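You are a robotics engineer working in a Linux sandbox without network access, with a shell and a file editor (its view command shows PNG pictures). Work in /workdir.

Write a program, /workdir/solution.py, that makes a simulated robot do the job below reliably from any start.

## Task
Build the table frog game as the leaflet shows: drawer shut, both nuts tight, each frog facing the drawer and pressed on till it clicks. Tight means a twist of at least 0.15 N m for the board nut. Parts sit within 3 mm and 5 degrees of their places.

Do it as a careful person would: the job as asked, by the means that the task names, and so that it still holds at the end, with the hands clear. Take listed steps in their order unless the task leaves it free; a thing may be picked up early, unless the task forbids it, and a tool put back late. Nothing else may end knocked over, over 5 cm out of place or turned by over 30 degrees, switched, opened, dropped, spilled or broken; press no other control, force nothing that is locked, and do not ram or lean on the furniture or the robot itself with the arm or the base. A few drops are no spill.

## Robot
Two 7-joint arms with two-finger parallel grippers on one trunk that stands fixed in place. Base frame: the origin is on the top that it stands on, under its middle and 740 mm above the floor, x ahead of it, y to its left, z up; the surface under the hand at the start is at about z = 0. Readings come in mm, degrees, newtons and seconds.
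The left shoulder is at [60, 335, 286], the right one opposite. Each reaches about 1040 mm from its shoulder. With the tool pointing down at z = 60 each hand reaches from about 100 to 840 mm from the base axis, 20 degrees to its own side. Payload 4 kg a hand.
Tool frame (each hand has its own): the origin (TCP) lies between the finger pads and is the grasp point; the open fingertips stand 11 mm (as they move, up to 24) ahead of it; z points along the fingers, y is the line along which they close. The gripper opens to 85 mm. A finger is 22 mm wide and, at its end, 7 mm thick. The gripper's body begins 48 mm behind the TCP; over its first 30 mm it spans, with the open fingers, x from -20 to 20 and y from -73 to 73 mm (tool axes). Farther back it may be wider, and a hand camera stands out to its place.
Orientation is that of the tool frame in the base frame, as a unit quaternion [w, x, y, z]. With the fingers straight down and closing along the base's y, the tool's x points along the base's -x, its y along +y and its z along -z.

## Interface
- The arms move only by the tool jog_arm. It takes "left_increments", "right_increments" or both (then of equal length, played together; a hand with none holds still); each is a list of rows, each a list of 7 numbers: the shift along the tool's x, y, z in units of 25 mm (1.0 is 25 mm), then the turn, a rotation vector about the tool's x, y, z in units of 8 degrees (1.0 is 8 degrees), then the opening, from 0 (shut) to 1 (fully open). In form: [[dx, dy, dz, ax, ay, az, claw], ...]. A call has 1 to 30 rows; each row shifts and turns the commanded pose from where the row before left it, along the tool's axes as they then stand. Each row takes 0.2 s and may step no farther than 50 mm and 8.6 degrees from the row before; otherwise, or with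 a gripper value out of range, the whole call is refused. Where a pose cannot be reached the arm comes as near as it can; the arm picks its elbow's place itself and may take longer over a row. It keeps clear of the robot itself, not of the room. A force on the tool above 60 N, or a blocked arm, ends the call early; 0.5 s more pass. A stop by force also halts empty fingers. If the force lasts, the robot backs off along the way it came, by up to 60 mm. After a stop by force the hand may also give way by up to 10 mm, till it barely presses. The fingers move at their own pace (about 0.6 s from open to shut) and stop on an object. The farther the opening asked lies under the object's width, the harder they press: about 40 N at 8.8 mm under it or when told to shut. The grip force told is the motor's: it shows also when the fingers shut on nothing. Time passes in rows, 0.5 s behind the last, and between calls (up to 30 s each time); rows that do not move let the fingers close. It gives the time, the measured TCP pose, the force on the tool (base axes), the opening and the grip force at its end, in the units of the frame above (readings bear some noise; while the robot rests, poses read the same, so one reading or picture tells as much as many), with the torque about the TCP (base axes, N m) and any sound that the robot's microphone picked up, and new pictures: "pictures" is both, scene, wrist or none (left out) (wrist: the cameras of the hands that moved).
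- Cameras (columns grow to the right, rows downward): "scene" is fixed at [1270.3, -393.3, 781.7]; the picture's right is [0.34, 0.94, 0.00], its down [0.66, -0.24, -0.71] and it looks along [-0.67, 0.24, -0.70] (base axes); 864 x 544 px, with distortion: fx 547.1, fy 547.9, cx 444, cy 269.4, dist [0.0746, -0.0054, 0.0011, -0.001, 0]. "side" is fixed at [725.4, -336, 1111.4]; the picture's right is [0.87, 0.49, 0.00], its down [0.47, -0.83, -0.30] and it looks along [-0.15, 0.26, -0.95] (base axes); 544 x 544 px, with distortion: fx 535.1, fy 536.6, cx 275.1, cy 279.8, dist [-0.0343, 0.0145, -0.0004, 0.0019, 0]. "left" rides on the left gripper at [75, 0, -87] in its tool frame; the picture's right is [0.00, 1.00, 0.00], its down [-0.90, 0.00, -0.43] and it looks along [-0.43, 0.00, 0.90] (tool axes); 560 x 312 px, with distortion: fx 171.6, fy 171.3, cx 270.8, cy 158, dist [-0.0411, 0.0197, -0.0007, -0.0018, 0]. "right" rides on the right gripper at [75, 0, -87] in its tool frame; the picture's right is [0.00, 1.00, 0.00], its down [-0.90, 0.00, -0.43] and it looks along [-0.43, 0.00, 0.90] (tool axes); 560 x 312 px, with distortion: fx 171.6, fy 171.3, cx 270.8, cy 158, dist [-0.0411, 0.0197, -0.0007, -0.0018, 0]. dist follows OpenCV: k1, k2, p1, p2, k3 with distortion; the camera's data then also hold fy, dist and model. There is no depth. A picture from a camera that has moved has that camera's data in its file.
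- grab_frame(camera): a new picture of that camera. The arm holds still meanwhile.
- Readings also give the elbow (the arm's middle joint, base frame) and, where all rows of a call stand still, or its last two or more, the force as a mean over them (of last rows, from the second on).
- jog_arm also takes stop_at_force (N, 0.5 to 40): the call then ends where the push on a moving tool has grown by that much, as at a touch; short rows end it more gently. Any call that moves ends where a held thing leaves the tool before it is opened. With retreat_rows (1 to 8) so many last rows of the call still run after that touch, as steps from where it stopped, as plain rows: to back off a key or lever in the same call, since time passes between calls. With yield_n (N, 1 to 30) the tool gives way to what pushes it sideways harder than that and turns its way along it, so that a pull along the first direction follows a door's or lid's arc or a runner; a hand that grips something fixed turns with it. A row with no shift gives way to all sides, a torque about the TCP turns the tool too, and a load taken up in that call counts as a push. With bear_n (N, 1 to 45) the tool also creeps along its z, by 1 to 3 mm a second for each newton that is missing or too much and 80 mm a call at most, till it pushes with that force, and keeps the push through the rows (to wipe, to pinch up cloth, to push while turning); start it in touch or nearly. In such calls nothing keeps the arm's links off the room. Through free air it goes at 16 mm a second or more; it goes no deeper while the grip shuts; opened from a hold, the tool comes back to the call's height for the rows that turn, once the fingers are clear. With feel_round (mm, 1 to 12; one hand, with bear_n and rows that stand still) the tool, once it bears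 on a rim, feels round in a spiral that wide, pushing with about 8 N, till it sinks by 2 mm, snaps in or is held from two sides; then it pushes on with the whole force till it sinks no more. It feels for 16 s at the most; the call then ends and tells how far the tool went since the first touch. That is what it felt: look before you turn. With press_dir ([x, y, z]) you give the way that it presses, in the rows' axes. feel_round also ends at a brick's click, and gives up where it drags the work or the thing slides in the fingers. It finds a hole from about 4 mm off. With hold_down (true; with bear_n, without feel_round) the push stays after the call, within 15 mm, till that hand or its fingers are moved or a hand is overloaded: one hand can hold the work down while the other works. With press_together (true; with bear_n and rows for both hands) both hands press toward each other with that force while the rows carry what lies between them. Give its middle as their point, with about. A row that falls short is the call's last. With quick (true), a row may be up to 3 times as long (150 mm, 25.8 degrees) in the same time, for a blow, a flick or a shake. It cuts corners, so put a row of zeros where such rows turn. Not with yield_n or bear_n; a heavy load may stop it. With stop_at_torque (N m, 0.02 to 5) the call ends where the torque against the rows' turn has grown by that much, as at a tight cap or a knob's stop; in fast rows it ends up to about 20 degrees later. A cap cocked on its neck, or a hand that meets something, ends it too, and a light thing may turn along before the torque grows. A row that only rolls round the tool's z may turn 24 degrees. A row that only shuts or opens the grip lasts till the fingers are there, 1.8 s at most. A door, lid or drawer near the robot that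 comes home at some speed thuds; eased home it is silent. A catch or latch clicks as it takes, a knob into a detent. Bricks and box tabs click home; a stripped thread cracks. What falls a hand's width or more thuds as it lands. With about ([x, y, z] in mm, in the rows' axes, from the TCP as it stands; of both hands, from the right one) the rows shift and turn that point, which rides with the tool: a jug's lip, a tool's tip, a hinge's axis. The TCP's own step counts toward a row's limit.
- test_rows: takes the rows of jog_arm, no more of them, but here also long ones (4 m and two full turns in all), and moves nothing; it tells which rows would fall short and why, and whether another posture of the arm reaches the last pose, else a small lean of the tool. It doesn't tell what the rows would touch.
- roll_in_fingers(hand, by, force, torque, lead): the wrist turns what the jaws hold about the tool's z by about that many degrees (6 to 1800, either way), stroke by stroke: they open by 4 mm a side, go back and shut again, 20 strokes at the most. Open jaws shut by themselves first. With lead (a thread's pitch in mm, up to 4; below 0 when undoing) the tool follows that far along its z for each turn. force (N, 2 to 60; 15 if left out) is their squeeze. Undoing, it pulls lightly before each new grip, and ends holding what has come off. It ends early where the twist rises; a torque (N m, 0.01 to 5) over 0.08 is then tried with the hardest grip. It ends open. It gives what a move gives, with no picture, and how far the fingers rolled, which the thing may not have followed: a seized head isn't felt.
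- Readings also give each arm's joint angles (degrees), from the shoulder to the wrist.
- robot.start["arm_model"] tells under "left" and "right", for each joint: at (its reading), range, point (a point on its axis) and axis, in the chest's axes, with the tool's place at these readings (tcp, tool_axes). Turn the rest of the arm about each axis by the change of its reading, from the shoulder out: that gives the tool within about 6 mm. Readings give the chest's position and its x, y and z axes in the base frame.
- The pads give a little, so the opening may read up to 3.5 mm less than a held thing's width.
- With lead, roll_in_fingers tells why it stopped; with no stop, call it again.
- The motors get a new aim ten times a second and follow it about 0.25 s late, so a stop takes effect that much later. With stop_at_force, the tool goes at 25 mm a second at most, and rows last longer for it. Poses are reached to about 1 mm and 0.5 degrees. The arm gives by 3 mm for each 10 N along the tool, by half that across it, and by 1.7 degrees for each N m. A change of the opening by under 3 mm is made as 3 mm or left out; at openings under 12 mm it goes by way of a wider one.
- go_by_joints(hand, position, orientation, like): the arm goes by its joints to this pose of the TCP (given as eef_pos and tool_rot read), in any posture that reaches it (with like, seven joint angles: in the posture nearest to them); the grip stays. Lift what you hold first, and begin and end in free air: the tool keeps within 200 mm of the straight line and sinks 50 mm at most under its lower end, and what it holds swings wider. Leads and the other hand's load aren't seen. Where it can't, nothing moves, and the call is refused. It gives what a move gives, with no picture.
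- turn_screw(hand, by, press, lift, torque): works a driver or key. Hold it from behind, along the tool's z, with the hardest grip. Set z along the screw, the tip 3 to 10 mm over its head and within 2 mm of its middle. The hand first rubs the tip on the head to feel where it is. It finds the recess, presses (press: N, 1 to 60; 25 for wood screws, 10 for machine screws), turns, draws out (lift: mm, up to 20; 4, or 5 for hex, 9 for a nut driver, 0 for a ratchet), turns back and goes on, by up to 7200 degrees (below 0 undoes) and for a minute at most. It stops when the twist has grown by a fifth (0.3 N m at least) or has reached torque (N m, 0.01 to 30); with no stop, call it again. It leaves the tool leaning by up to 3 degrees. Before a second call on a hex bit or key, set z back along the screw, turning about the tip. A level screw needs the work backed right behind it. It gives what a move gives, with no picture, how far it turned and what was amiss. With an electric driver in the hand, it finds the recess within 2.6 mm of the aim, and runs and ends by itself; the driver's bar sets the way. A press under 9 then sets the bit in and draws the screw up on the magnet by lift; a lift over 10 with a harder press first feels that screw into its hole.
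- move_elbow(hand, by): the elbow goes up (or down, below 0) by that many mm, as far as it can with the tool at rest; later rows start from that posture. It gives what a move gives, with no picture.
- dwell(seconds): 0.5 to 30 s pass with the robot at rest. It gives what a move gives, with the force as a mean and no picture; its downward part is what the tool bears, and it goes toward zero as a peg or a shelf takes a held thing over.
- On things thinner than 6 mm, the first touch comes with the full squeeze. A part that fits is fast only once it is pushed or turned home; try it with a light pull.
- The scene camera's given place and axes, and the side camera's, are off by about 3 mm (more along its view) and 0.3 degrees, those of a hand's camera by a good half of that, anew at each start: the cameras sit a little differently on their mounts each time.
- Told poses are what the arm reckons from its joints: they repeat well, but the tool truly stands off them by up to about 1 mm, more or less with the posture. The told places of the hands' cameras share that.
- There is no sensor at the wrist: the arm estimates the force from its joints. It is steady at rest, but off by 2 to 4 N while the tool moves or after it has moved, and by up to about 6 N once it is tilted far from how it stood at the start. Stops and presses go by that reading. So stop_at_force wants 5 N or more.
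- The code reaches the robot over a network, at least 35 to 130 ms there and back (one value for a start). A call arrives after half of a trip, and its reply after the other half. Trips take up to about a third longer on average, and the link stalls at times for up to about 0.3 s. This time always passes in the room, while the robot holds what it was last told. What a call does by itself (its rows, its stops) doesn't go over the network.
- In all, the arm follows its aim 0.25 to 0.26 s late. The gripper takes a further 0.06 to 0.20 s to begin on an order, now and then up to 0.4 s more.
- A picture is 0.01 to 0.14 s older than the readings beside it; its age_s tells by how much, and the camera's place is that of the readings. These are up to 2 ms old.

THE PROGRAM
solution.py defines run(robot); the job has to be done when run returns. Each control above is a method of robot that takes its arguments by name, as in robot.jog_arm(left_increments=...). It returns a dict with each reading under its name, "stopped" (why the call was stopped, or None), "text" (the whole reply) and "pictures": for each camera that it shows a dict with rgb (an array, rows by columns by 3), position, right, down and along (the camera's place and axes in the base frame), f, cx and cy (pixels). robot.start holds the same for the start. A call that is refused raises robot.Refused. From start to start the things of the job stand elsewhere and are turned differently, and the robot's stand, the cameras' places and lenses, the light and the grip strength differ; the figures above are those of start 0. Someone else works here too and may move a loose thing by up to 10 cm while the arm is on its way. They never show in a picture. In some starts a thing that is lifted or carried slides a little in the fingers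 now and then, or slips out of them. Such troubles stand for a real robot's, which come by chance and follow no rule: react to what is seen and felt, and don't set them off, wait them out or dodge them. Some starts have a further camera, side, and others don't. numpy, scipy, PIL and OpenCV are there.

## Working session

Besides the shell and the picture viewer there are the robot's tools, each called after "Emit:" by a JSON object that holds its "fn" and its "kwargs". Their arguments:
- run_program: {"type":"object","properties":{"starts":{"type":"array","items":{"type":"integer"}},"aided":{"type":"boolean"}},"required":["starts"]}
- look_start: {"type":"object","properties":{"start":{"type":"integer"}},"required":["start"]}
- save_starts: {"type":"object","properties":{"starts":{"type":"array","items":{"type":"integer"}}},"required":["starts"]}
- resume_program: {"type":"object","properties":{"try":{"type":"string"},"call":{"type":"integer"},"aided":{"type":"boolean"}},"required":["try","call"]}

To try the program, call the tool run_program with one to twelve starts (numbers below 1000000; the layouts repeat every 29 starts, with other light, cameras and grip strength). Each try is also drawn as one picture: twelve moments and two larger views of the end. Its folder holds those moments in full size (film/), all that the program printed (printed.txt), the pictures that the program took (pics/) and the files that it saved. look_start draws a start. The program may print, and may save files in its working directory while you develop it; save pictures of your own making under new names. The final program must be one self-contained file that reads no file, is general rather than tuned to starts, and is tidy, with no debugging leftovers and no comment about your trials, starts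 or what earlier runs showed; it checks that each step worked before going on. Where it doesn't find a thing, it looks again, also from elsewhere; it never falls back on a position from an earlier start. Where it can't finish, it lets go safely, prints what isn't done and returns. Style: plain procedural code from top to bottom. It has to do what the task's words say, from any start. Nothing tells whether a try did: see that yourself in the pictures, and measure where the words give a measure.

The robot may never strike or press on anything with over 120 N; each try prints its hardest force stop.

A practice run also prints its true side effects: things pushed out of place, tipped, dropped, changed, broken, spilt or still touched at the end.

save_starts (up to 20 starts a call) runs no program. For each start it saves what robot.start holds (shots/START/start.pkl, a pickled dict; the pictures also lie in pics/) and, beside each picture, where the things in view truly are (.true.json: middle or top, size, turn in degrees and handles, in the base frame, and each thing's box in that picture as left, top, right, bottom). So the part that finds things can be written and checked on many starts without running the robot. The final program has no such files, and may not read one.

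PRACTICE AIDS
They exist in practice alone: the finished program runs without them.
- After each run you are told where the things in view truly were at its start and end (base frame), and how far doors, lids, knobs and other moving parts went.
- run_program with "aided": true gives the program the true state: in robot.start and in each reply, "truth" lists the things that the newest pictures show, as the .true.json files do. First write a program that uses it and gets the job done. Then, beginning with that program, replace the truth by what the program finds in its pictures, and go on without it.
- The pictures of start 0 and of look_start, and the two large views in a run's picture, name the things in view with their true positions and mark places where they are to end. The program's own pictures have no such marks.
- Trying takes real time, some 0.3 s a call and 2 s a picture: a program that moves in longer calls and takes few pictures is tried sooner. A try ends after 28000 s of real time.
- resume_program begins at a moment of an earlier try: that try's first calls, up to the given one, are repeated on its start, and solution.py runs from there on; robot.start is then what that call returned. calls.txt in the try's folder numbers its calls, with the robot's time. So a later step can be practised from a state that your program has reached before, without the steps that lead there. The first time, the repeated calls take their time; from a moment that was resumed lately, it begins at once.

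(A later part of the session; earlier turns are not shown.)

```bash
cd /workdir && cat dev/f_move.py dev/g_see.py dev/h_find.py
```

```text
# ---------------------------------------------------------------- moving

class Trouble(Exception):
    """A step didn't go as it should; it is tried anew."""


def call(control, **arguments):
    """Makes a call that moves the robot, keeps its readings and tells why it stopped, if it did."""
    try:
        S["now"] = getattr(S["robot"], control)(**arguments)
    except S["robot"].Refused as refusal:
        return f"refused: {refusal}"
    S["clicks"] += any(word in str(S["now"].get("heard")) for word in ("snap", "click"))
    for hand in HANDS:
        name = held_by(hand)
        if name and opening_of(hand) < 0.3 * S["things"][name]["grip"]["width"]:
            put(name, pose_of(name))
            S["lost"].add(name)
            raise Trouble(f"the {name} slipped out of the fingers")
    return S["now"]["stopped"]


def play(hand, poses, **limits):
    """Leads the tool through the poses, a row for each."""
    steps = [inv(a) @ b for a, b in zip([tool(hand), *poses], poses)]
    rows = [[*step[:3, 3] / 25, *rotvec(step) / 8, S["claw"][hand] / 85] for step in steps]
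    return call("jog_arm", **{hand + "_increments": np.array(rows).tolist()}, **limits)


def glide(hand, *targets, pace=20.0, **limits):
    """Leads the tool along straight lines through the targets, by at most pace (mm) a row."""
    poses = [tool(hand)]
    for target in targets:
        start = poses[-1]
        far, angle = gap(start, target)
        count = int(max(far / pace, angle / 5)) + 1
        poses += [blend(start, target, (i + 1) / count) for i in range(count)]
    for first in range(1, len(poses), 30):
        stopped = play(hand, poses[first:first + 30], **limits)
        if stopped:
            return stopped
    return None


def set_claw(hand, opening):
    S["claw"][hand] = float(np.clip(opening, 0, 85))
    play(hand, [tool(hand)])


def bear(hand, way, force, rows=2, **limits):
    """Lets the tool creep along a way (base frame) until it pushes with this force."""
    return play(hand, [tool(hand)] * rows, bear_n=force, press_dir=(way @ tool(hand)[:3, :3]).tolist(), **limits)


def swing(hand, start, goal, depth=0):
    """Goes by the joints, in pieces whose tool path stays near a straight line."""
    T = forward(hand, np.linspace(start, goal, 13))[2]
    straight = np.linspace(T[0, :3, 3], T[-1, :3, 3], 13)
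    bowed = np.linalg.norm(T[:, :3, 3] - straight, axis=1).max() > 140 or T[:, 2, 3].min() < T[[0, -1], 2, 3].min() - 30
    if bowed and depth < 3:
        swing(hand, start, (start + goal) / 2, depth + 1)
        swing(hand, (start + goal) / 2, goal, depth + 1)
        return
    x, y, z, w = Rotation.from_matrix(T[-1, :3, :3]).as_quat()
    stopped = call("go_by_joints", hand=hand, position=T[-1, :3, 3].tolist(), orientation=[w, x, y, z], like=goal.tolist())
    if stopped and stopped.startswith("refused"):
        stopped = glide(hand, *T[1:], pace=30)
    if stopped:
        raise Trouble(stopped)


def travel(hand, goal):
    """Brings the arm into the goal posture, clear of everything."""
    if np.abs(goal - joints(hand)).max() < 1:
        return
    way = route(hand, goal)
    if way is None:
        raise Trouble(f"no free way for the {hand} arm")
    for posture in way:
        swing(hand, joints(hand), posture)


def reach(hand, poses):
    """The best posture for each of these tool poses and its cost, which is infinite where the hand has no room."""
    still = thing_blocks(*HANDS) + POST + [column(other(hand)), S["ground"]]
    room = clearance(poses, hand_blocks(opening_of(hand)) + blocks_on(hand), still + [column(hand)])
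    Q, cost = postures_for(hand, np.array(poses)[:, None], still)
    return Q, cost + np.where(room > 20, 0, np.inf)


def go_to(hand, poses):
    """Goes to the first of the tool poses that has room and can be reached; tells whether there was one."""
    Q, cost = reach(hand, poses)
    cost = cost + 3 * np.arange(len(poses))
    if np.isfinite(cost.min()):
        travel(hand, Q[cost.argmin()])
    return np.isfinite(cost.min())


def park(hand):
    """Takes an arm out of the other's way."""
    side = 1 if hand == "left" else -1
    spot = flat(300, 450 * side, 180 + 30 * side, 430) @ DOWN
    if gap(tool(hand), spot)[0] > 60:
        go_to(hand, [spot, raised(spot, 50), shift(50, 0, 0) @ spot])


# ---------------------------------------------------------------- looking

MOUNT = np.array([[0, -0.9023, -0.4311, 75], [1, 0, 0, 0], [0, -0.4311, 0.9023, -87], [0, 0, 0, 1]])


def make_view(camera, picture):
    """A picture with its camera's pose and lens, and the parts of the robot that hide things in it."""
    pose = shift(*picture["position"])
    pose[:3, :3] = Rotation.from_matrix(np.column_stack([picture["right"], picture["down"], picture["along"]])).as_matrix()
    view = {"camera": camera, "rgb": picture["rgb"], "soft": cv2.GaussianBlur(np.float32(picture["rgb"]), (0, 0), 0.6),
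            "K": np.array([[picture["f"], 0, picture["cx"]], [0, picture.get("fy", picture["f"]), picture["cy"]], [0, 0, 1]]),
            "dist": np.array(picture.get("dist", np.zeros(5)), float), "pose": pose,
            "screens": POST + [column(hand) for hand in HANDS]}
    if camera in HANDS:
        view["tool"] = pose @ inv(MOUNT)
        view["pose"] = pose @ S["mount"][camera]
        view["screens"] += placed(view["tool"], hand_blocks(opening_of(camera))[:11])
        S["bias"][camera] = view["tool"][:3, 3] - S["now"][camera + "_eef_pos"]
    view["screens"] += [b for hand in HANDS if hand != camera for b in arm_blocks(hand, joints(hand))]
    return view


def look(camera):
    return make_view(camera, S["robot"].grab_frame(camera=camera)["pictures"][camera])


def aimed(point, distance, yaw, lean=0.0):
    """The tool pose, turned by yaw and leaning toward its camera, from which that looks at a point so far off."""
    R = turn("z", yaw) @ DOWN @ turn("y", lean)
    return shift(*point) @ R @ shift(*-distance * MOUNT[:3, 2] - MOUNT[:3, 3])


def begin(robot):
    S.update(robot=robot, now=robot.start, things={}, failures={}, lost=set(), fast=set(), clicks=0, ground=TABLE, bias={hand: np.zeros(3) for hand in HANDS},
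             mount={hand: np.eye(4) for hand in HANDS}, claw={hand: 85.0 for hand in HANDS},
             arm={hand: read_arm(robot.start["arm_model"][hand], np.array(robot.start["chest position"])) for hand in HANDS})


def overview(aside=0):
    """Pictures of the whole table from both hands, turned by aside degrees, and from the fixed cameras."""
    views = []
    for hand, side in zip(HANDS, (1, -1)):
        park(other(hand))
        for x, y, distance, yaw, lean in ((780, 60, 500, -15, 40), (450, 130, 450, 0, 25), (90, 170, 450, 20, 0)):
            if go_to(hand, [aimed((x, y * side, 0), distance + more, 180 + (yaw + aside) * side, lean) for more in (0, 40, 80)]):
                views.append(look(hand))
    park("right")
    return views + [look(camera) for camera in S["robot"].start["pictures"] if camera not in HANDS]


def views_round(point, count, distance, hand=None):
    """Pictures of a point from several sides, taken by this hand or else by a free one that can get there."""
    poses = np.array([aimed(point, distance + more, yaw, lean) for more in (0, 70) for yaw in range(0, 360, 30) for lean in (10, -10)])
    screens = POST + [b for b in thing_blocks(*HANDS) if b[0][2, 3] > 60]
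    blind = np.array([hidden(eye, point + np.array([[0, 0, 10.0]]), screens, 20)[0] for eye in (poses @ MOUNT)[:, :3, 3]])
    hand = hand or min(HANDS, key=lambda h: np.sort(reach(h, poses)[1] + 60 * blind)[:8].clip(0, 200).sum() + 2000 * bool(held_by(h)))
    park(other(hand))
    if not held_by(hand) and S["claw"][hand] < 85 and clearance(tool(hand), hand_blocks(85), thing_blocks())[0] > 3:
        set_claw(hand, 85)
    Q, cost = reach(hand, poses)
    cost = cost + 60 * blind + np.repeat([0, 20], len(poses) // 2)
    views = []
    while len(views) < count and np.isfinite(cost.min()):
        i = np.argmin(cost + 0.1 * np.abs(Q - joints(hand)).max(1))
        if route(hand, Q[i]) is not None:
            travel(hand, Q[i])
            views.append(look(hand))
            cost += 120 * np.exp(-np.array([gap(poses[i], T)[1] / 70 for T in poses]) ** 2)
        cost[i] = np.inf
    return views


# ---------------------------------------------------------------- finding things by their colours

EVIDENCE = np.array([  # for a colour that is expected (row), what it counts when this one is seen (column)
    # unknown grey white red brown wood brass green blue
    [0, 0, 0, 0, 0, 0, 0, 0, 0],
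    [0, 0, 0, 0, 0, 0, 0, 0, 0],
    [0, -0.4, 1, -0.3, -0.3, -0.3, -0.3, -0.3, -0.3],
    [0, -1, -0.5, 1, 0.2, -0.4, -0.4, -0.5, -0.5],
    [0, -1, -1, 0.4, 1, 0.2, -0.3, -0.5, -0.5],
    [0, -1, -1, -0.4, 0.2, 1, 0.3, -0.5, -0.5],
    [0, -1, -0.2, -0.3, 0.3, 0.7, 1, -0.5, -0.5],
    [0, -0.7, -1, -0.3, -0.3, -0.3, -0.3, 1, -0.3],
    [0, -0.7, -1, 0, -0.3, -0.3, 0, 0, 1],
    [0, 0.3, 1, -1, -1, -1, -1, -1, -1],
    [0, -0.4, -0.7, 0.5, 0.5, 0.5, 1, 1, 0.3]])

MIDDLE = np.array([450.0, 0.0, 0.0])  # of what the arms can reach
AWAY = shift(0, 0, -5000)  # the pose of a thing that has not been found


def colours_in(view):
    """Each pixel's colour, judged against the table's grey."""
    if "colours" not in view:
        table = np.mgrid[0:900:12, -350:350:12, 0:1].reshape(3, -1).T.astype(float)
        table = table[in_picture(view, *project(view, table))]
        table = table[~hidden(view["pose"][:3, 3], table, view["screens"] + thing_blocks(), 5)]
        seen = sample(view["soft"], project(view, table)[0]) if len(table) > 50 else view["soft"].reshape(-1, 3)
        plain = (np.ptp(seen, axis=1) < 0.38 * seen.max(1)) & (seen.max(1) > 30)
        grey = np.median(seen[plain], 0) if plain.any() else 128
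        hue, saturation, value = cv2.split(cv2.cvtColor(np.float32(view["soft"] / grey), cv2.COLOR_RGB2HSV))
        by_hue = np.array([RED, BROWN, WOOD, BRASS, UNKNOWN, GREEN, UNKNOWN, BLUE, UNKNOWN, RED])
        colours = by_hue[np.digitize(hue, [9.5, 21.5, 31, 60, 95, 180, 195, 265, 335])]
        plain = saturation < np.where(colours >= GREEN, 0.17, 0.24)
        colours[plain] = np.where(value > 1.3, WHITE, GREY)[plain]
        colours[value < np.where(plain, 0.3, 0.14)] = UNKNOWN
        view["colours"] = colours
    return view["colours"]


def colours_at(view, points, screens, only=np.arange(9) > 0):
    """The colours seen toward these points; unknown where something known stands before them."""
    pixels, depth = project(view, points)
    inside = in_picture(view, pixels, depth)
    colours = np.zeros(len(points), int)
    colours[inside] = colours_in(view)[tuple(np.round(pixels[inside]).astype(int).T[::-1])]
    ask = np.flatnonzero(only[colours])
    colours[ask[hidden(view["pose"][:3, 3], points[ask], view["screens"] + screens, 3)]] = UNKNOWN
    return colours, inside


def level_grid(centre, cell, count):
    """A square of count by count points round the centre, at its height."""
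    steps = (np.arange(count) - count // 2) * cell
    return np.stack(np.meshgrid(steps, steps, [0], indexing="ij"), -1).reshape(-1, 3) + centre


def main_colour(skin):
    return np.bincount(skin[skin[:, 3] != BROWN, 3].astype(int)).argmax()


def likely_spots(views, skin, cell, centre, radius, screens, count):
    """Where, within the radius round the centre, the pictures agree in showing the skin's main colour amid grey."""
    main = main_colour(skin)
    cell = max(1.5 * cell, radius / 130)
    size = 2 * int(radius / cell) + 1
    grid = level_grid([*centre[:2], np.median(skin[skin[:, 3] == main, 2])], cell, size)
    colours, inside = map(np.array, zip(*(colours_at(view, grid, screens, EVIDENCE[main] > 0.5) for view in views)))
    votes, grey = ((seen.sum(0) / (inside.sum(0) + 0.3 * len(views))).reshape(size, size) ** 2
                   for seen in (EVIDENCE[main][colours] > 0.5, colours == GREY))
    width = skin[:, :2].std(0).mean() / cell
    votes = ndimage.gaussian_filter(votes, width) - ndimage.gaussian_filter(votes, 2.5 * width)
    votes *= 0.02 + ndimage.gaussian_filter(grey, 2.5 * width)
    peaks = np.flatnonzero((votes == ndimage.maximum_filter(votes, int(3 * width) + 2)) & (votes > 1e-4))
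    return grid[peaks[np.argsort(-votes.ravel()[peaks])[:count]]]


def best_views(views, spot, cell, screens):
    """The few views that show the spot largest, most from above and least hidden."""
    near = level_grid(spot, 4 * cell, 5)
    worth = [np.mean(colours_at(view, near, screens)[0] != UNKNOWN) ** 2 * view["K"][0, 0] ** 0.7
             * (view["pose"][2, 3] - spot[2]) / np.sum((view["pose"][:3, 3] - spot) ** 2) for view in views]
    return [views[i] for i in np.argsort(worth)[::-1][:3] if worth[i] >= 0.4 * max(worth)]


def match(view, skin, cell, spot, yaws, screens):
    """How well the view shows the skin, for each turn and each shift on a grid round the spot: 1 at best."""
    size = 64
    eye = view["pose"][:3, 3] - spot
    seen = colours_at(view, level_grid(spot, cell, size), screens)[0].reshape(size, size)
    scale = eye[2] / np.maximum(eye[2] - (skin[:, 2] - spot[2]), 20)
    turned = np.exp(1j * np.radians(yaws))[:, None] * (skin[:, 0] + 1j * skin[:, 1])
    cast = (complex(*eye[:2]) * (1 - scale) + turned * scale) / cell
    rows, columns = (np.clip(np.round(c).astype(int) + size // 2, 0, size - 1) for c in (cast.real, cast.imag))
    drawn = np.zeros((len(yaws), size, size), np.uint8)
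    drawn[np.arange(len(yaws))[:, None], rows, columns] = skin[:, 3]
    own = np.unique(drawn)[1:]
    around = ndimage.maximum_filter(drawn > 0, (1, 5, 5)) & (drawn == 0)
    pairs = [(drawn == c, EVIDENCE[c][seen]) for c in own] + [(around, -0.5 * (seen > GREY) - 0.5 * (EVIDENCE[own].max(0)[seen] > 0.5))]
    total = sum(np.conj(fft.rfft2(np.float32(a))) * fft.rfft2(np.float32(b)) for a, b in pairs)
    return fft.fftshift(fft.irfft2(total), (1, 2))[:, 20:45, 20:45] / (drawn > 0).sum((1, 2))[:, None, None]


def shape_of(name):
    """The model of a thing together with all that it bears."""
    parts = [(inv(pose_of(name)) @ pose_of(n), kind_of(n)) for n in S["things"] if rides(n, name)]
    return {**kind_of(name), "blocks": blocks_on(name), "skin": np.concatenate([moved_skin(T, p["skin"]) for T, p in parts]),
            "outline": np.concatenate([moved_outline(T, p["outline"]) for T, p in parts])}


def on_table(part, T):
    """The nearest pose in which the part rests on the table."""
    rest = max(part["rests"], key=lambda rest: rest[2, :3] @ T[2, :3])
    frame = T @ inv(rest)
    return flat(*frame[:2, 3], yaw_of(frame)) @ rest


def refine(views, part, T, spreads, screens, reaches=(8, 5, 3, 2, 1.5), axes=np.eye(4)):
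    """Fits a pose by shifts and turns along these axes; returns it and the share of the outline that is found."""
    middle = shift(*apply(T, part["middle"]) - axes[:3, 3]) @ axes
    rest = inv(middle) @ T
    x, share = fit_outline([(view, part, lambda x: middle @ nudge(x) @ rest, screens) for view in views], spreads, reaches)
    return middle @ nudge(x) @ rest, share


def refine_on_table(views, part, T, screens, reaches=(8, 5, 3, 2, 1.5)):
    T = on_table(part, T)
    rocking = 0.15 if T[2, 2] > 0.9 else 2.5
    return refine(views, part, T, [6, 6, 0.6, rocking, rocking, 6 if part["symmetry"] > 10 else 0.01], screens, reaches)


def best_fit(fit, T, step, enough):
    """Starts a fit from T, then from a step to each side of it, as it may have caught on a neighbouring edge."""
    best = fit(T)
    for aside in np.concatenate([np.diag([step, step, 6]), -np.diag([step, step, 6])]):
        if best[1] < enough:
            best = max(best, fit(T @ flat(*aside)), key=lambda result: result[1])
    return best


def search(name, views, centre, radius, count):
    """For the likeliest spots round the centre: how well the thing fits there, and in which pose; the best first."""
    part, screens = shape_of(name), thing_blocks(name)
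    cell, skin, yaws = part["cell"], part["skin"], np.arange(0, part["symmetry"], 10.0)
    middle = skin[skin[:, 3] == main_colour(skin), :3].mean(0)
    rests = [shift(*-apply(rest, middle) * [1, 1, 0]) @ rest for rest in part["rests"]]
    results = []
    for spot in likely_spots(views, moved_skin(rests[-1], skin), cell, centre, radius, screens, count):
        best, matches, fits = best_views(views, spot, cell, screens), [], []
        for rest in rests:
            lying = moved_skin(rest, skin)
            scores = np.mean([match(view, lying[np.argsort(lying[:, 2])], cell, spot, yaws, screens) for view in best], 0)
            tops = scores.max((1, 2))
            for i in np.flatnonzero((tops >= np.roll(tops, 1)) & (tops >= np.roll(tops, -1))):
                offset = (np.array(np.unravel_index(scores[i].argmax(), scores[i].shape)) - 12) * cell
                matches.append((float(tops[i]), flat(*spot[:2] + offset, yaws[i]) @ rest))
        matches.sort(key=lambda m: -m[0])
        for score, T in matches[:5]:
            if score > max(0.05, matches[0][0] - 0.2):
                T, share = refine_on_table(best, part, T, screens, (5, 3, 2, 1.5))
                fits.append((0.5 * score + share, T, score, share))
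        for _, T, score, _ in sorted(fits, key=lambda f: -f[0])[:1]:
            T, share = best_fit(lambda T: refine_on_table(best, part, T, screens), T, cell, 0.75 if cell > 3 else 0)
            results.append((0.5 * score + share, T, score, share))
    return sorted(results, key=lambda f: -f[0])


def find_in(views, name, centre, radius):
    """Looks for a thing in these pictures and, once the hands may go low, makes sure of it from close by."""
    part = kind_of(name)
    put(name, AWAY)
    for merit, T, *more in search(name, views, centre, radius, 6)[:4]:
        DBG('  far', name, '%.2f %.2f %.2f' % (merit, *more), P(T))
        if S["ground"] is TABLE:
            middle, distance = apply(T, part["middle"]), 180 + 10 * part["cell"]
            close = [view for view in views if np.linalg.norm(apply(view["pose"], (0, 0, distance)) - middle) < 80]
            if len(close) < 2:
                put(name, T)
                close = views_round(middle, 2, distance)
                views += close
                put(name, AWAY)
            merit, T, *more = (search(name, close, middle, 110, 3) + [(0, T, 0, 0)])[0] if close else (0, T, 0, 0)
            DBG('  near', name, '%.2f %.2f %.2f' % (merit, *more), P(T))
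        if merit > (0.82 if S["ground"] is TABLE else 0.58):
            put(name, T)
            return True
    return False


def find_leaflet(views):
    """Puts the leaflet where its print is seen best, and tells whether its outline lies there too."""
    part, size = KINDS["leaflet"], 128
    cell, skin = part["cell"], part["skin"]
    seen = {z: np.array([colours_at(view, level_grid(MIDDLE + z * UP, cell, size), [])[0] for view in views]) for z in set(skin[:, 2])}
    layers = [(EVIDENCE[int(c)][seen[z]].sum(0) / (np.sum(seen[z] > 0, 0) + 1.5)).reshape(size, size) for z, c in skin[:, 2:]]
    yaws = np.arange(0, 360, 4)
    steps = [np.round(apply(turn("z", yaw), skin[:, :3])[:, :2] / cell).astype(int) for yaw in yaws]
    scores = np.array([sum(np.roll(layer, -step, (0, 1)) for layer, step in zip(layers, row)) for row in steps])
    i, *place = np.unravel_index(scores.argmax(), scores.shape)
    T, share = refine_on_table(views, part, flat(*MIDDLE[:2] + (np.array(place) - size // 2) * cell, yaws[i]), [], (12, 8, 5, 3, 2))
    DBG('  leaflet %.1f %.2f' % (scores.max(), share), P(T))
    put("leaflet", T)
    return share > 0.3


def find(name, views):
    """Looks for a thing all over the table: in these pictures first, then in new ones from elsewhere."""
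    for aside in (0, 50, -50, 100):
        if aside or not views:
            views[:] = overview(aside)
        if find_leaflet(views) if name == "leaflet" else find_in(views, name, MIDDLE, 750):
            return
    raise Trouble(f"the {name} isn't to be seen")


def find_again(name):
    """Looks for a thing that isn't where it was: first round its last place, then everywhere."""
    last = pose_of(name)[:3, 3] * [1, 1, 0]
    if pose_of(name)[2, 3] < -1000 or not find_in(views_round(last, 2, 320), name, last, 200):
        find(name, [])


def calibrate(hand):
    """Finds how a hand's camera sits on its mount, from pictures of the cabinet from four sides."""
    def fit(T):
        shots = [(view, KINDS["cabinet"], lambda x, eye=view["pose"]: eye @ nudge(x[:6]) @ inv(eye) @ T @ flat(*x[6:]),
                  thing_blocks("cabinet")) for view in views]
        x, share = fit_outline(shots, [2, 2, 3, 0.25, 0.25, 0.25, 8, 8, 3], (10, 6, 4, 3, 2, 1.5))
        return (inv(nudge(x[:6])), T @ flat(*x[6:])), share

    for _ in range(3):
        views = views_round(apply(pose_of("cabinet"), (0, 0, 50)), 4, 230, hand)
        (mount, T), share = best_fit(fit, pose_of("cabinet"), 8, 0.8)
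        DBG('  mount', hand, D(mount), P(T), '%.2f' % share)
        if share > 0.65:
            S["mount"][hand] = mount
            put("cabinet", T)
            return
        for _, T, *more in search("cabinet", views[-1:], pose_of("cabinet")[:3, 3], 200, 1):
            put("cabinet", T)
    raise Trouble("the cabinet isn't to be seen clearly")


def known_table():
    """The outline round all things and the arms' feet: the table is sure to reach that far."""
    points = [apply(pose_of(name), kind_of(name)["skin"][:, :3]) for name in S["things"]]
    points += [ring(*column(hand)[0][:3, 3], 50)[:, :3] for hand in HANDS]
    return cv2.convexHull(np.float32(np.concatenate(points)[:, :2]))


def survey():
    """Finds every thing on the table, and how the cameras sit on the hands."""
    for name in ("leaflet", "cabinet", "holder", "drawer", "board", "wheel", "big frog", "small frog 1", "small frog 2", "nut 1", "nut 2"):
        S["things"][name] = {"kind": name.rstrip(" 12"), "on": None, "pose": AWAY}
    names = list(S["things"])
    for name, y in (("divider 1", -50), ("divider 2", 0), ("backboard", 50)):
        S["things"][name] = {"kind": name.rstrip(" 12"), "on": "holder", "pose": shift(0, y, 10)}
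    for hand in HANDS:
        glide(hand, raised(tool(hand), max(0, 340 - tool(hand)[2, 3])), pace=40)
    S["ground"], views = UNSEEN, []
    for name in names[:5]:
        find(name, views)
    S["ground"] = TABLE
    for hand in HANDS[::-1]:
        calibrate(hand)
    for name in names[5:]:
        find(name, views)
    S["table"] = known_table()
```

```bash
cd /workdir && cat dev/i_handle.py
```

```text
# ---------------------------------------------------------------- choosing a hand and a grip

def options_for(name):
    """Each grip of a thing with each hand; those that went wrong before cost more."""
    return [{**grip, "hand": hand, "key": (name, hand, i), "cost": grip["cost"] + S["failures"].get((name, hand, i), 0)}
            for hand in HANDS for i, grip in enumerate(kind_of(name)["grips"])]


def off_table(poses, option):
    """Whether the hand keeps off the table at each of these tool poses."""
    blocks = hand_blocks(option["width"])
    return (clearance(poses, blocks[:10], [TABLE]) > 0.5) & (clearance(poses, blocks[10:], [TABLE]) > 8)


def workable(name, options, track, stage):
    """The options with which a thing can be led along a track of its poses, and be let go at the end; the best first.

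    Each gets, under the stage's name, the posture to begin in: "take" goes the way backward, "put" forward."""
    found = []
    for hand in HANDS:
        still = thing_blocks(name, *HANDS) + POST + [column(other(hand))]
        mine = [option for option in options if option["hand"] == hand and off_table(track[-1] @ option["pose"], option)[0]]
        poses = [o["pose"] @ o["slant"] if stage == "take" else o["pose"] for o in mine]
        paths = np.array([[T @ pose for T in track] + [backed(track[-1] @ pose, d) for d in (20, 45, 70)] for pose in poses])
        rooms = np.array([clearance(path, hand_blocks(o["gape"]), still + [column(hand)]).min() for o, path in zip(mine, paths)])
        free = np.flatnonzero(rooms > 0.5)
        if len(free):
            Q, costs = postures_for(hand, paths[free] if stage == "take" else paths[free, ::-1], still + [TABLE])
            found += [{**mine[i], stage: q, "cost": mine[i]["cost"] + cost + 3 * max(0, 8 - rooms[i])}
                      for i, q, cost in zip(free, Q, costs) if np.isfinite(cost)]
    return sorted(found, key=lambda option: option["cost"])


def downward(T):
    return [raised(T, 70), raised(T, 25), T]


def on_known_table(spots, inset):
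    """Which spots lie so far inside the part of the table that is known: among the things and the arms' feet."""
    return np.array([cv2.pointPolygonTest(S["table"], spot.tolist(), True) > inset for spot in spots])


def table_poses(inset, step, turns):
    spots = level_grid(MIDDLE, step, 1500 // step)[:, :2]
    return np.array([shift(*spot) for spot in spots[on_known_table(spots, inset)]])[:, None] @ [turn("z", yaw) for yaw in turns]


def awkwardness(spots):
    """Grows where an arm has to stretch for a spot, or to fold."""
    far = np.linalg.norm(np.reshape(spots, (-1, 1, 2)) - [S["arm"][hand]["points"][1, :2] for hand in HANDS], axis=2)
    near = np.minimum(far.min(1) - 330, np.linalg.norm(np.reshape(spots, (-1, 2)), axis=1) - 280)
    return 0.1 * np.maximum(0, far.max(1) - 560) + 0.2 * np.maximum(0, -near)


def free_poses(name, rest, reserved):
    """Poses in which a thing could rest on the table, clear of everything, the roomy and handy ones first."""
    skin = apply(rest, kind_of(name)["skin"][:, :3])
    middle, half = (skin.max(0) + skin.min(0))[:2] / 2, np.ptp(skin, axis=0)[:2] / 2
    frames = table_poses(10 + half.min() / 2, 20, yaw_of(pose_of("cabinet")) + np.arange(0, 360, 45)).reshape(-1, 4, 4)
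    still = thing_blocks(name, *HANDS) + POST + [column(hand) for hand in HANDS]
    room = clearance(frames, [block(-half[0], half[0], -half[1], half[1], 0, 150)], still + list(reserved), 80.0)
    cost = awkwardness(frames[:, :2, 3]) - 0.4 * room + 0.01 * np.linalg.norm(frames[:, :2, 3] - pose_of(name)[:2, 3], axis=1)
    cost += RANDOM.uniform(0, 15, len(cost))
    return [frames[i] @ shift(*-middle) @ rest for i in np.argsort(cost) if room[i] > 8]


def plan_stopover(name, taking, wanted, reserved):
    """A grip, and a pose on the table from which one of the wanted grips can be had, or from which it can be stood up."""
    part = kind_of(name)
    lying = max(part["rests"], key=lambda rest: rest[2, :3] @ pose_of(name)[2, :3])
    standing = [option for option in options_for(name) if off_table(np.array([np.eye(4), lying]) @ option["pose"], option).all()]
    for rest, later in ((np.eye(4), wanted), (lying, standing)):
        first = [option for option in taking if off_table(rest @ option["pose"], option)[0]][:8]
        plans = []
        for T in free_poses(name, rest, reserved)[:80] if first and later else []:
            putting = workable(name, first, downward(T), "put")
            again = putting and workable(name, later[:10], downward(T)[1:], "take")
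            if again:
                plans.append((putting[0]["cost"] + again[0]["cost"] + len(plans), putting[0], T))
            if len(plans) == 8:
                break
        if plans:
            return min(plans, key=lambda plan: plan[0])
    return np.inf, None, None


# ---------------------------------------------------------------- keeping track of things

def locate(view, name, slack=3.0):
    """Corrects the pose of a thing, after that of what bears it, by a picture; slack is how far off it may be."""
    part, on = shape_of(name), S["things"][name]["on"]
    if on:
        locate(view, on, slack)
    T, screens = pose_of(name), thing_blocks(name)
    starts = [T]
    if on == "holder":
        starts += [T @ turn("x", lean) for lean in (-5, 5, -10, 10)]
    if part["round"]:
        starts += [T @ turn("z", spun) for spun in range(30, 360, 30)]
    if on:
        spreads, axes = np.array([0.6, 0.6, 0.4, 1, 0.4, 0.4]) * slack, T
    else:
        rocking = 0.2 if T[2, 2] > 0.9 else 2.5
        spreads, axes = np.array([slack, slack, 0.3 * slack, rocking, rocking, slack]), np.eye(4)
        starts = [on_table(part, start) for start in starts] if slack > 1 else starts
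    spreads[5] = 0.01 if part["symmetry"] <= 10 else 12 if part["round"] and T[2, 2] > 0.9 else spreads[5]
    fit = lambda T: refine([view], part, T, spreads, screens, (4, 3, 2, 1.5), axes)
    fits = [best_fit(fit, starts[0], 4, 0.7)] + [fit(start) for start in starts[1:]]
    T, share = fits[np.argmax([share + 0.04 * (i == 0) for i, (_, share) in enumerate(fits)])]
    DBG('  locate', name, '%.2f' % share, D(inv(pose_of(name)) @ T), 'others %.2f' % max([f[1] for f in fits if gap(f[0], T)[1] > 20] + [0]) if part["round"] else '')
    if share < 0.5:
        S["lost"].add(name)
        raise Trouble(f"the {name} isn't where it was")
    put(name, T, on)


def inspect(name, count=1):
    """Corrects the pose of a thing by pictures taken for the purpose; one of them at least has to show it there."""
    for view in views_round(apply(pose_of(name), kind_of(name)["middle"]), count, 220):
        lost = set(S["lost"])
        try:
            locate(view, name)
            return True
        except Trouble:
            S["lost"] = lost
    return False


def see_held(view, hand):
    """Corrects, by a picture, how a thing sits in the fingers: it may have slid down or swung between the pads."""
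    name = held_by(hand)
    part, axes = kind_of(name), tool(hand) @ shift(0, 0, fingertip(opening_of(hand)) - 8)
    axes = axes @ turn("y", np.degrees(np.arctan2(-axes[2, 0], -axes[2, 2])))
    spreads = [1, 0.5, 4, 0.5 if part["round"] else 1.5, 4, 0.01 if part["symmetry"] <= 10 else 8 if part["round"] else 1.5]
    part = {**part, "middle": apply(inv(pose_of(name)), axes[:3, 3])}
    fits = [refine([view], part, raised(pose_of(name), -down), spreads, thing_blocks(name), (8, 5, 3, 2, 1.5), axes) for down in (0, 5, 10)]
    T, share = fits[np.argmax([share for _, share in fits] + np.array([0.03, 0, 0]))]
    DBG('  held', name, '%.2f' % share, D(S["things"][name]["grip"]["pose"] @ inv(inv(T) @ tool(hand))))
    if share > 0.45:
        put(name, T, hand)


def find_lost():
    """Looks again for each thing that wasn't where it was thought to be."""
    for name in S["things"]:
        if name in S["lost"]:
            if pose_of(name)[2, 3] < -1000 or not inspect(name, 2):
                find_again(name)
            S["lost"].discard(name)


# ---------------------------------------------------------------- taking and putting

def let_go(hand):
    """Opens the fingers and draws the hand back; what it held stays on the table unless it is told otherwise."""
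    name = held_by(hand)
    put(name, pose_of(name))
    set_claw(hand, S["things"][name]["grip"]["gape"])
    glide(hand, backed(tool(hand), 70), pace=15)


def come_near(option):
    """Brings a hand, with its fingers set, to where it begins its way to a grip."""
    park(other(option["hand"]))
    set_claw(option["hand"], option["gape"])
    travel(option["hand"], option["take"])


def pick(name, option):
    """Takes a thing with this hand and grip, and lifts it."""
    hand = option["hand"]
    S["failures"][option["key"]] = S["failures"].get(option["key"], 0) + 15
    DBG('pick', name, option["key"], '%.0f' % option["cost"], P(pose_of(name)), P(pose_of(name) @ option["pose"]))
    come_near(option)
    planned = pose_of(name)
    locate(look(hand), name)
    if max(gap(planned, pose_of(name))) > 15:
        raise Trouble(f"the {name} has moved")
    grasp = pose_of(name) @ option["pose"] @ option["slant"]
    glide(hand, backed(grasp, 60), backed(grasp, 30), pace=12)
    glide(hand, grasp, pace=5, stop_at_force=10)
    arrived = gap(tool(hand), grasp)[0] < 3
    if arrived:
        glide(hand, blend(grasp, pose_of(name) @ option["pose"], 0.65), pace=2)
        set_claw(hand, 0)
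    DBG('  grasp', D(inv(grasp) @ tool(hand)), 'opening', opening_of(hand), 'of', option["width"], S["now"][hand + "_grip_force"])
    if not arrived or abs(opening_of(hand) - option["width"] + 1) > 4.5:
        set_claw(hand, option["gape"])
        glide(hand, backed(tool(hand), 70), pace=15)
        S["lost"].add(name)
        raise Trouble(f"the fingers didn't get hold of the {name}")
    x, _, z = (inv(tool(hand)) @ pose_of(name) @ option["pose"])[:3, 3]
    S["things"][name].update(on=hand, pose=shift(x, 0, z) @ inv(option["pose"]), grip=option)
    glide(hand, raised(tool(hand), 25), pace=6)
    glide(hand, backed(tool(hand), 45), pace=12)
    S["failures"][option["key"]] -= 15
    see_held(look(hand), hand)


def holding(name, T):
    """The tool pose that brings a held thing into this pose."""
    return T @ inv(S["things"][name]["pose"])


def set_down(hand, T):
    """Lowers the held thing onto the table."""
    name = held_by(hand)
    see_held(look(hand), hand)
    glide(hand, holding(name, raised(T, 60)), holding(name, raised(T, 20)), pace=12)
    glide(hand, holding(name, raised(T, -2)), pace=4, stop_at_force=7)
    DBG('  set down', name, D(inv(T) @ pose_of(name)), S["now"][hand + "_ft_force"])
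    if pose_of(name)[2, 3] - T[2, 3] > 7:
        glide(hand, raised(tool(hand), 60), pace=12)
        raise Trouble(f"something is in the way under the {name}")
    let_go(hand)
    put(name, on_table(kind_of(name), pose_of(name)))
    locate(look(hand), name)


def carry(name, option):
    """Takes a thing, unless the hand has it already, and brings it to the start of the option's track."""
    if not held_by(option["hand"]):
        pick(name, option)
    park(other(option["hand"]))
    travel(option["hand"], option["put"])


def takings(name, options):
    """Of these options, the ones by which a thing can be taken now; or the one by which it is held."""
    thing = S["things"][name]
    if thing["on"] in HANDS:
        return [{**thing["grip"], "pose": inv(thing["pose"]), "cost": 0}]
    return workable(name, options, downward(pose_of(name))[1:], "take")


def finals(name):
    return sorted((option for option in options_for(name) if option["final"]), key=lambda option: option["cost"])


def move_aside(name, wanted, reserved=()):
    _, option, T = plan_stopover(name, takings(name, options_for(name)), wanted, reserved)
    if option is None:
        raise Trouble(f"there is no way to move the {name} to a free spot")
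    DBG('stopover', name, P(T))
    carry(name, option)
    set_down(option["hand"], T)


def fetch(name, track):
    """Brings a thing to the start of a track, in a grip that can lead it along that; returns the hand."""
    for _ in range(4):
        ending = workable(name, finals(name), track, "put")
        direct = workable(name, [option for option in takings(name, ending) if option["final"]], track, "put")
        DBG('fetch', name, len(ending), len(direct), ['%.0f' % o["cost"] for o in direct[:3]])
        if direct:
            carry(name, direct[0])
            return direct[0]["hand"]
        if not ending:
            break
        move_aside(name, ending)
    raise Trouble(f"no grip leads the {name} to its place")


def reach_for(name, ways, track):
    """Brings an empty hand, in the best of these grips, to the last of a thing's poses; returns the hand and the grip."""
    options = workable(name, [{**grip, "hand": hand} for hand in HANDS for grip in ways], track, "take")
    if not options:
        raise Trouble(f"no hand gets at the {name}")
    come_near(options[0])
    glide(options[0]["hand"], track[-1] @ options[0]["pose"], pace=10, stop_at_force=12)
    return options[0]["hand"], options[0]["pose"]


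def look_at_work(hand, base, slack):
    """Corrects, by one picture, the poses of what a hand holds and of the thing that it is to go into."""
    view = look(hand)
    see_held(view, hand)
    locate(view, base, slack)


def aim(hand, base, goal):
    """Brings the held thing into a pose given in another thing's frame, by pictures that show them both."""
    name = held_by(hand)
    for slack in (3, 1, 1, 1):
        look_at_work(hand, base, slack)
        far, angle = gap(pose_of(name), pose_of(base) @ goal)
        DBG('  aim', D(inv(pose_of(base) @ goal) @ pose_of(name)))
        glide(hand, holding(name, pose_of(base) @ goal), pace=10, stop_at_force=12)
        if far < 2 and angle < 1.5:
            return


def insert(hand, base, goal, depth, way=-UP):
    """Leads the held thing along a way, by depth, into its goal; where it catches, it feels for the opening.

    The goal and the way are given in the base's frame."""
    name = held_by(hand)

    def left():
        return (goal - inv(pose_of(base)) @ pose_of(name))[:3, 3] @ way

    def slide(far, **limits):
        glide(hand, shift(*pose_of(base)[:3, :3] @ way * far) @ tool(hand), pace=4, **limits)
        DBG('  slid', D(inv(pose_of(base) @ goal) @ pose_of(name)), S["now"][hand + "_ft_force"])

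    for feel in (2, 3, 4):
        aim(hand, base, shift(*-(depth + 4) * way) @ goal)
        slide(left() + 1, stop_at_force=7)
        if left() > max(depth - 4, depth / 2):
            bear(hand, pose_of(base)[:3, :3] @ way, 9, feel_round=feel)
            DBG('  felt', D(inv(pose_of(base) @ goal) @ pose_of(name)), S["now"][hand + "_ft_force"])
        if 2 < left() < depth - 2:
            slide(left() + 1, stop_at_force=7)
        see_held(look(hand), hand)
        DBG('  inserted', D(inv(pose_of(base) @ goal) @ pose_of(name)), S["now"][hand + "_ft_force"])
        if left() < 2 + 0.06 * depth:
            return
        slide(left() - depth - 8)
    raise Trouble(f"the {name} doesn't go into the {base}")
```

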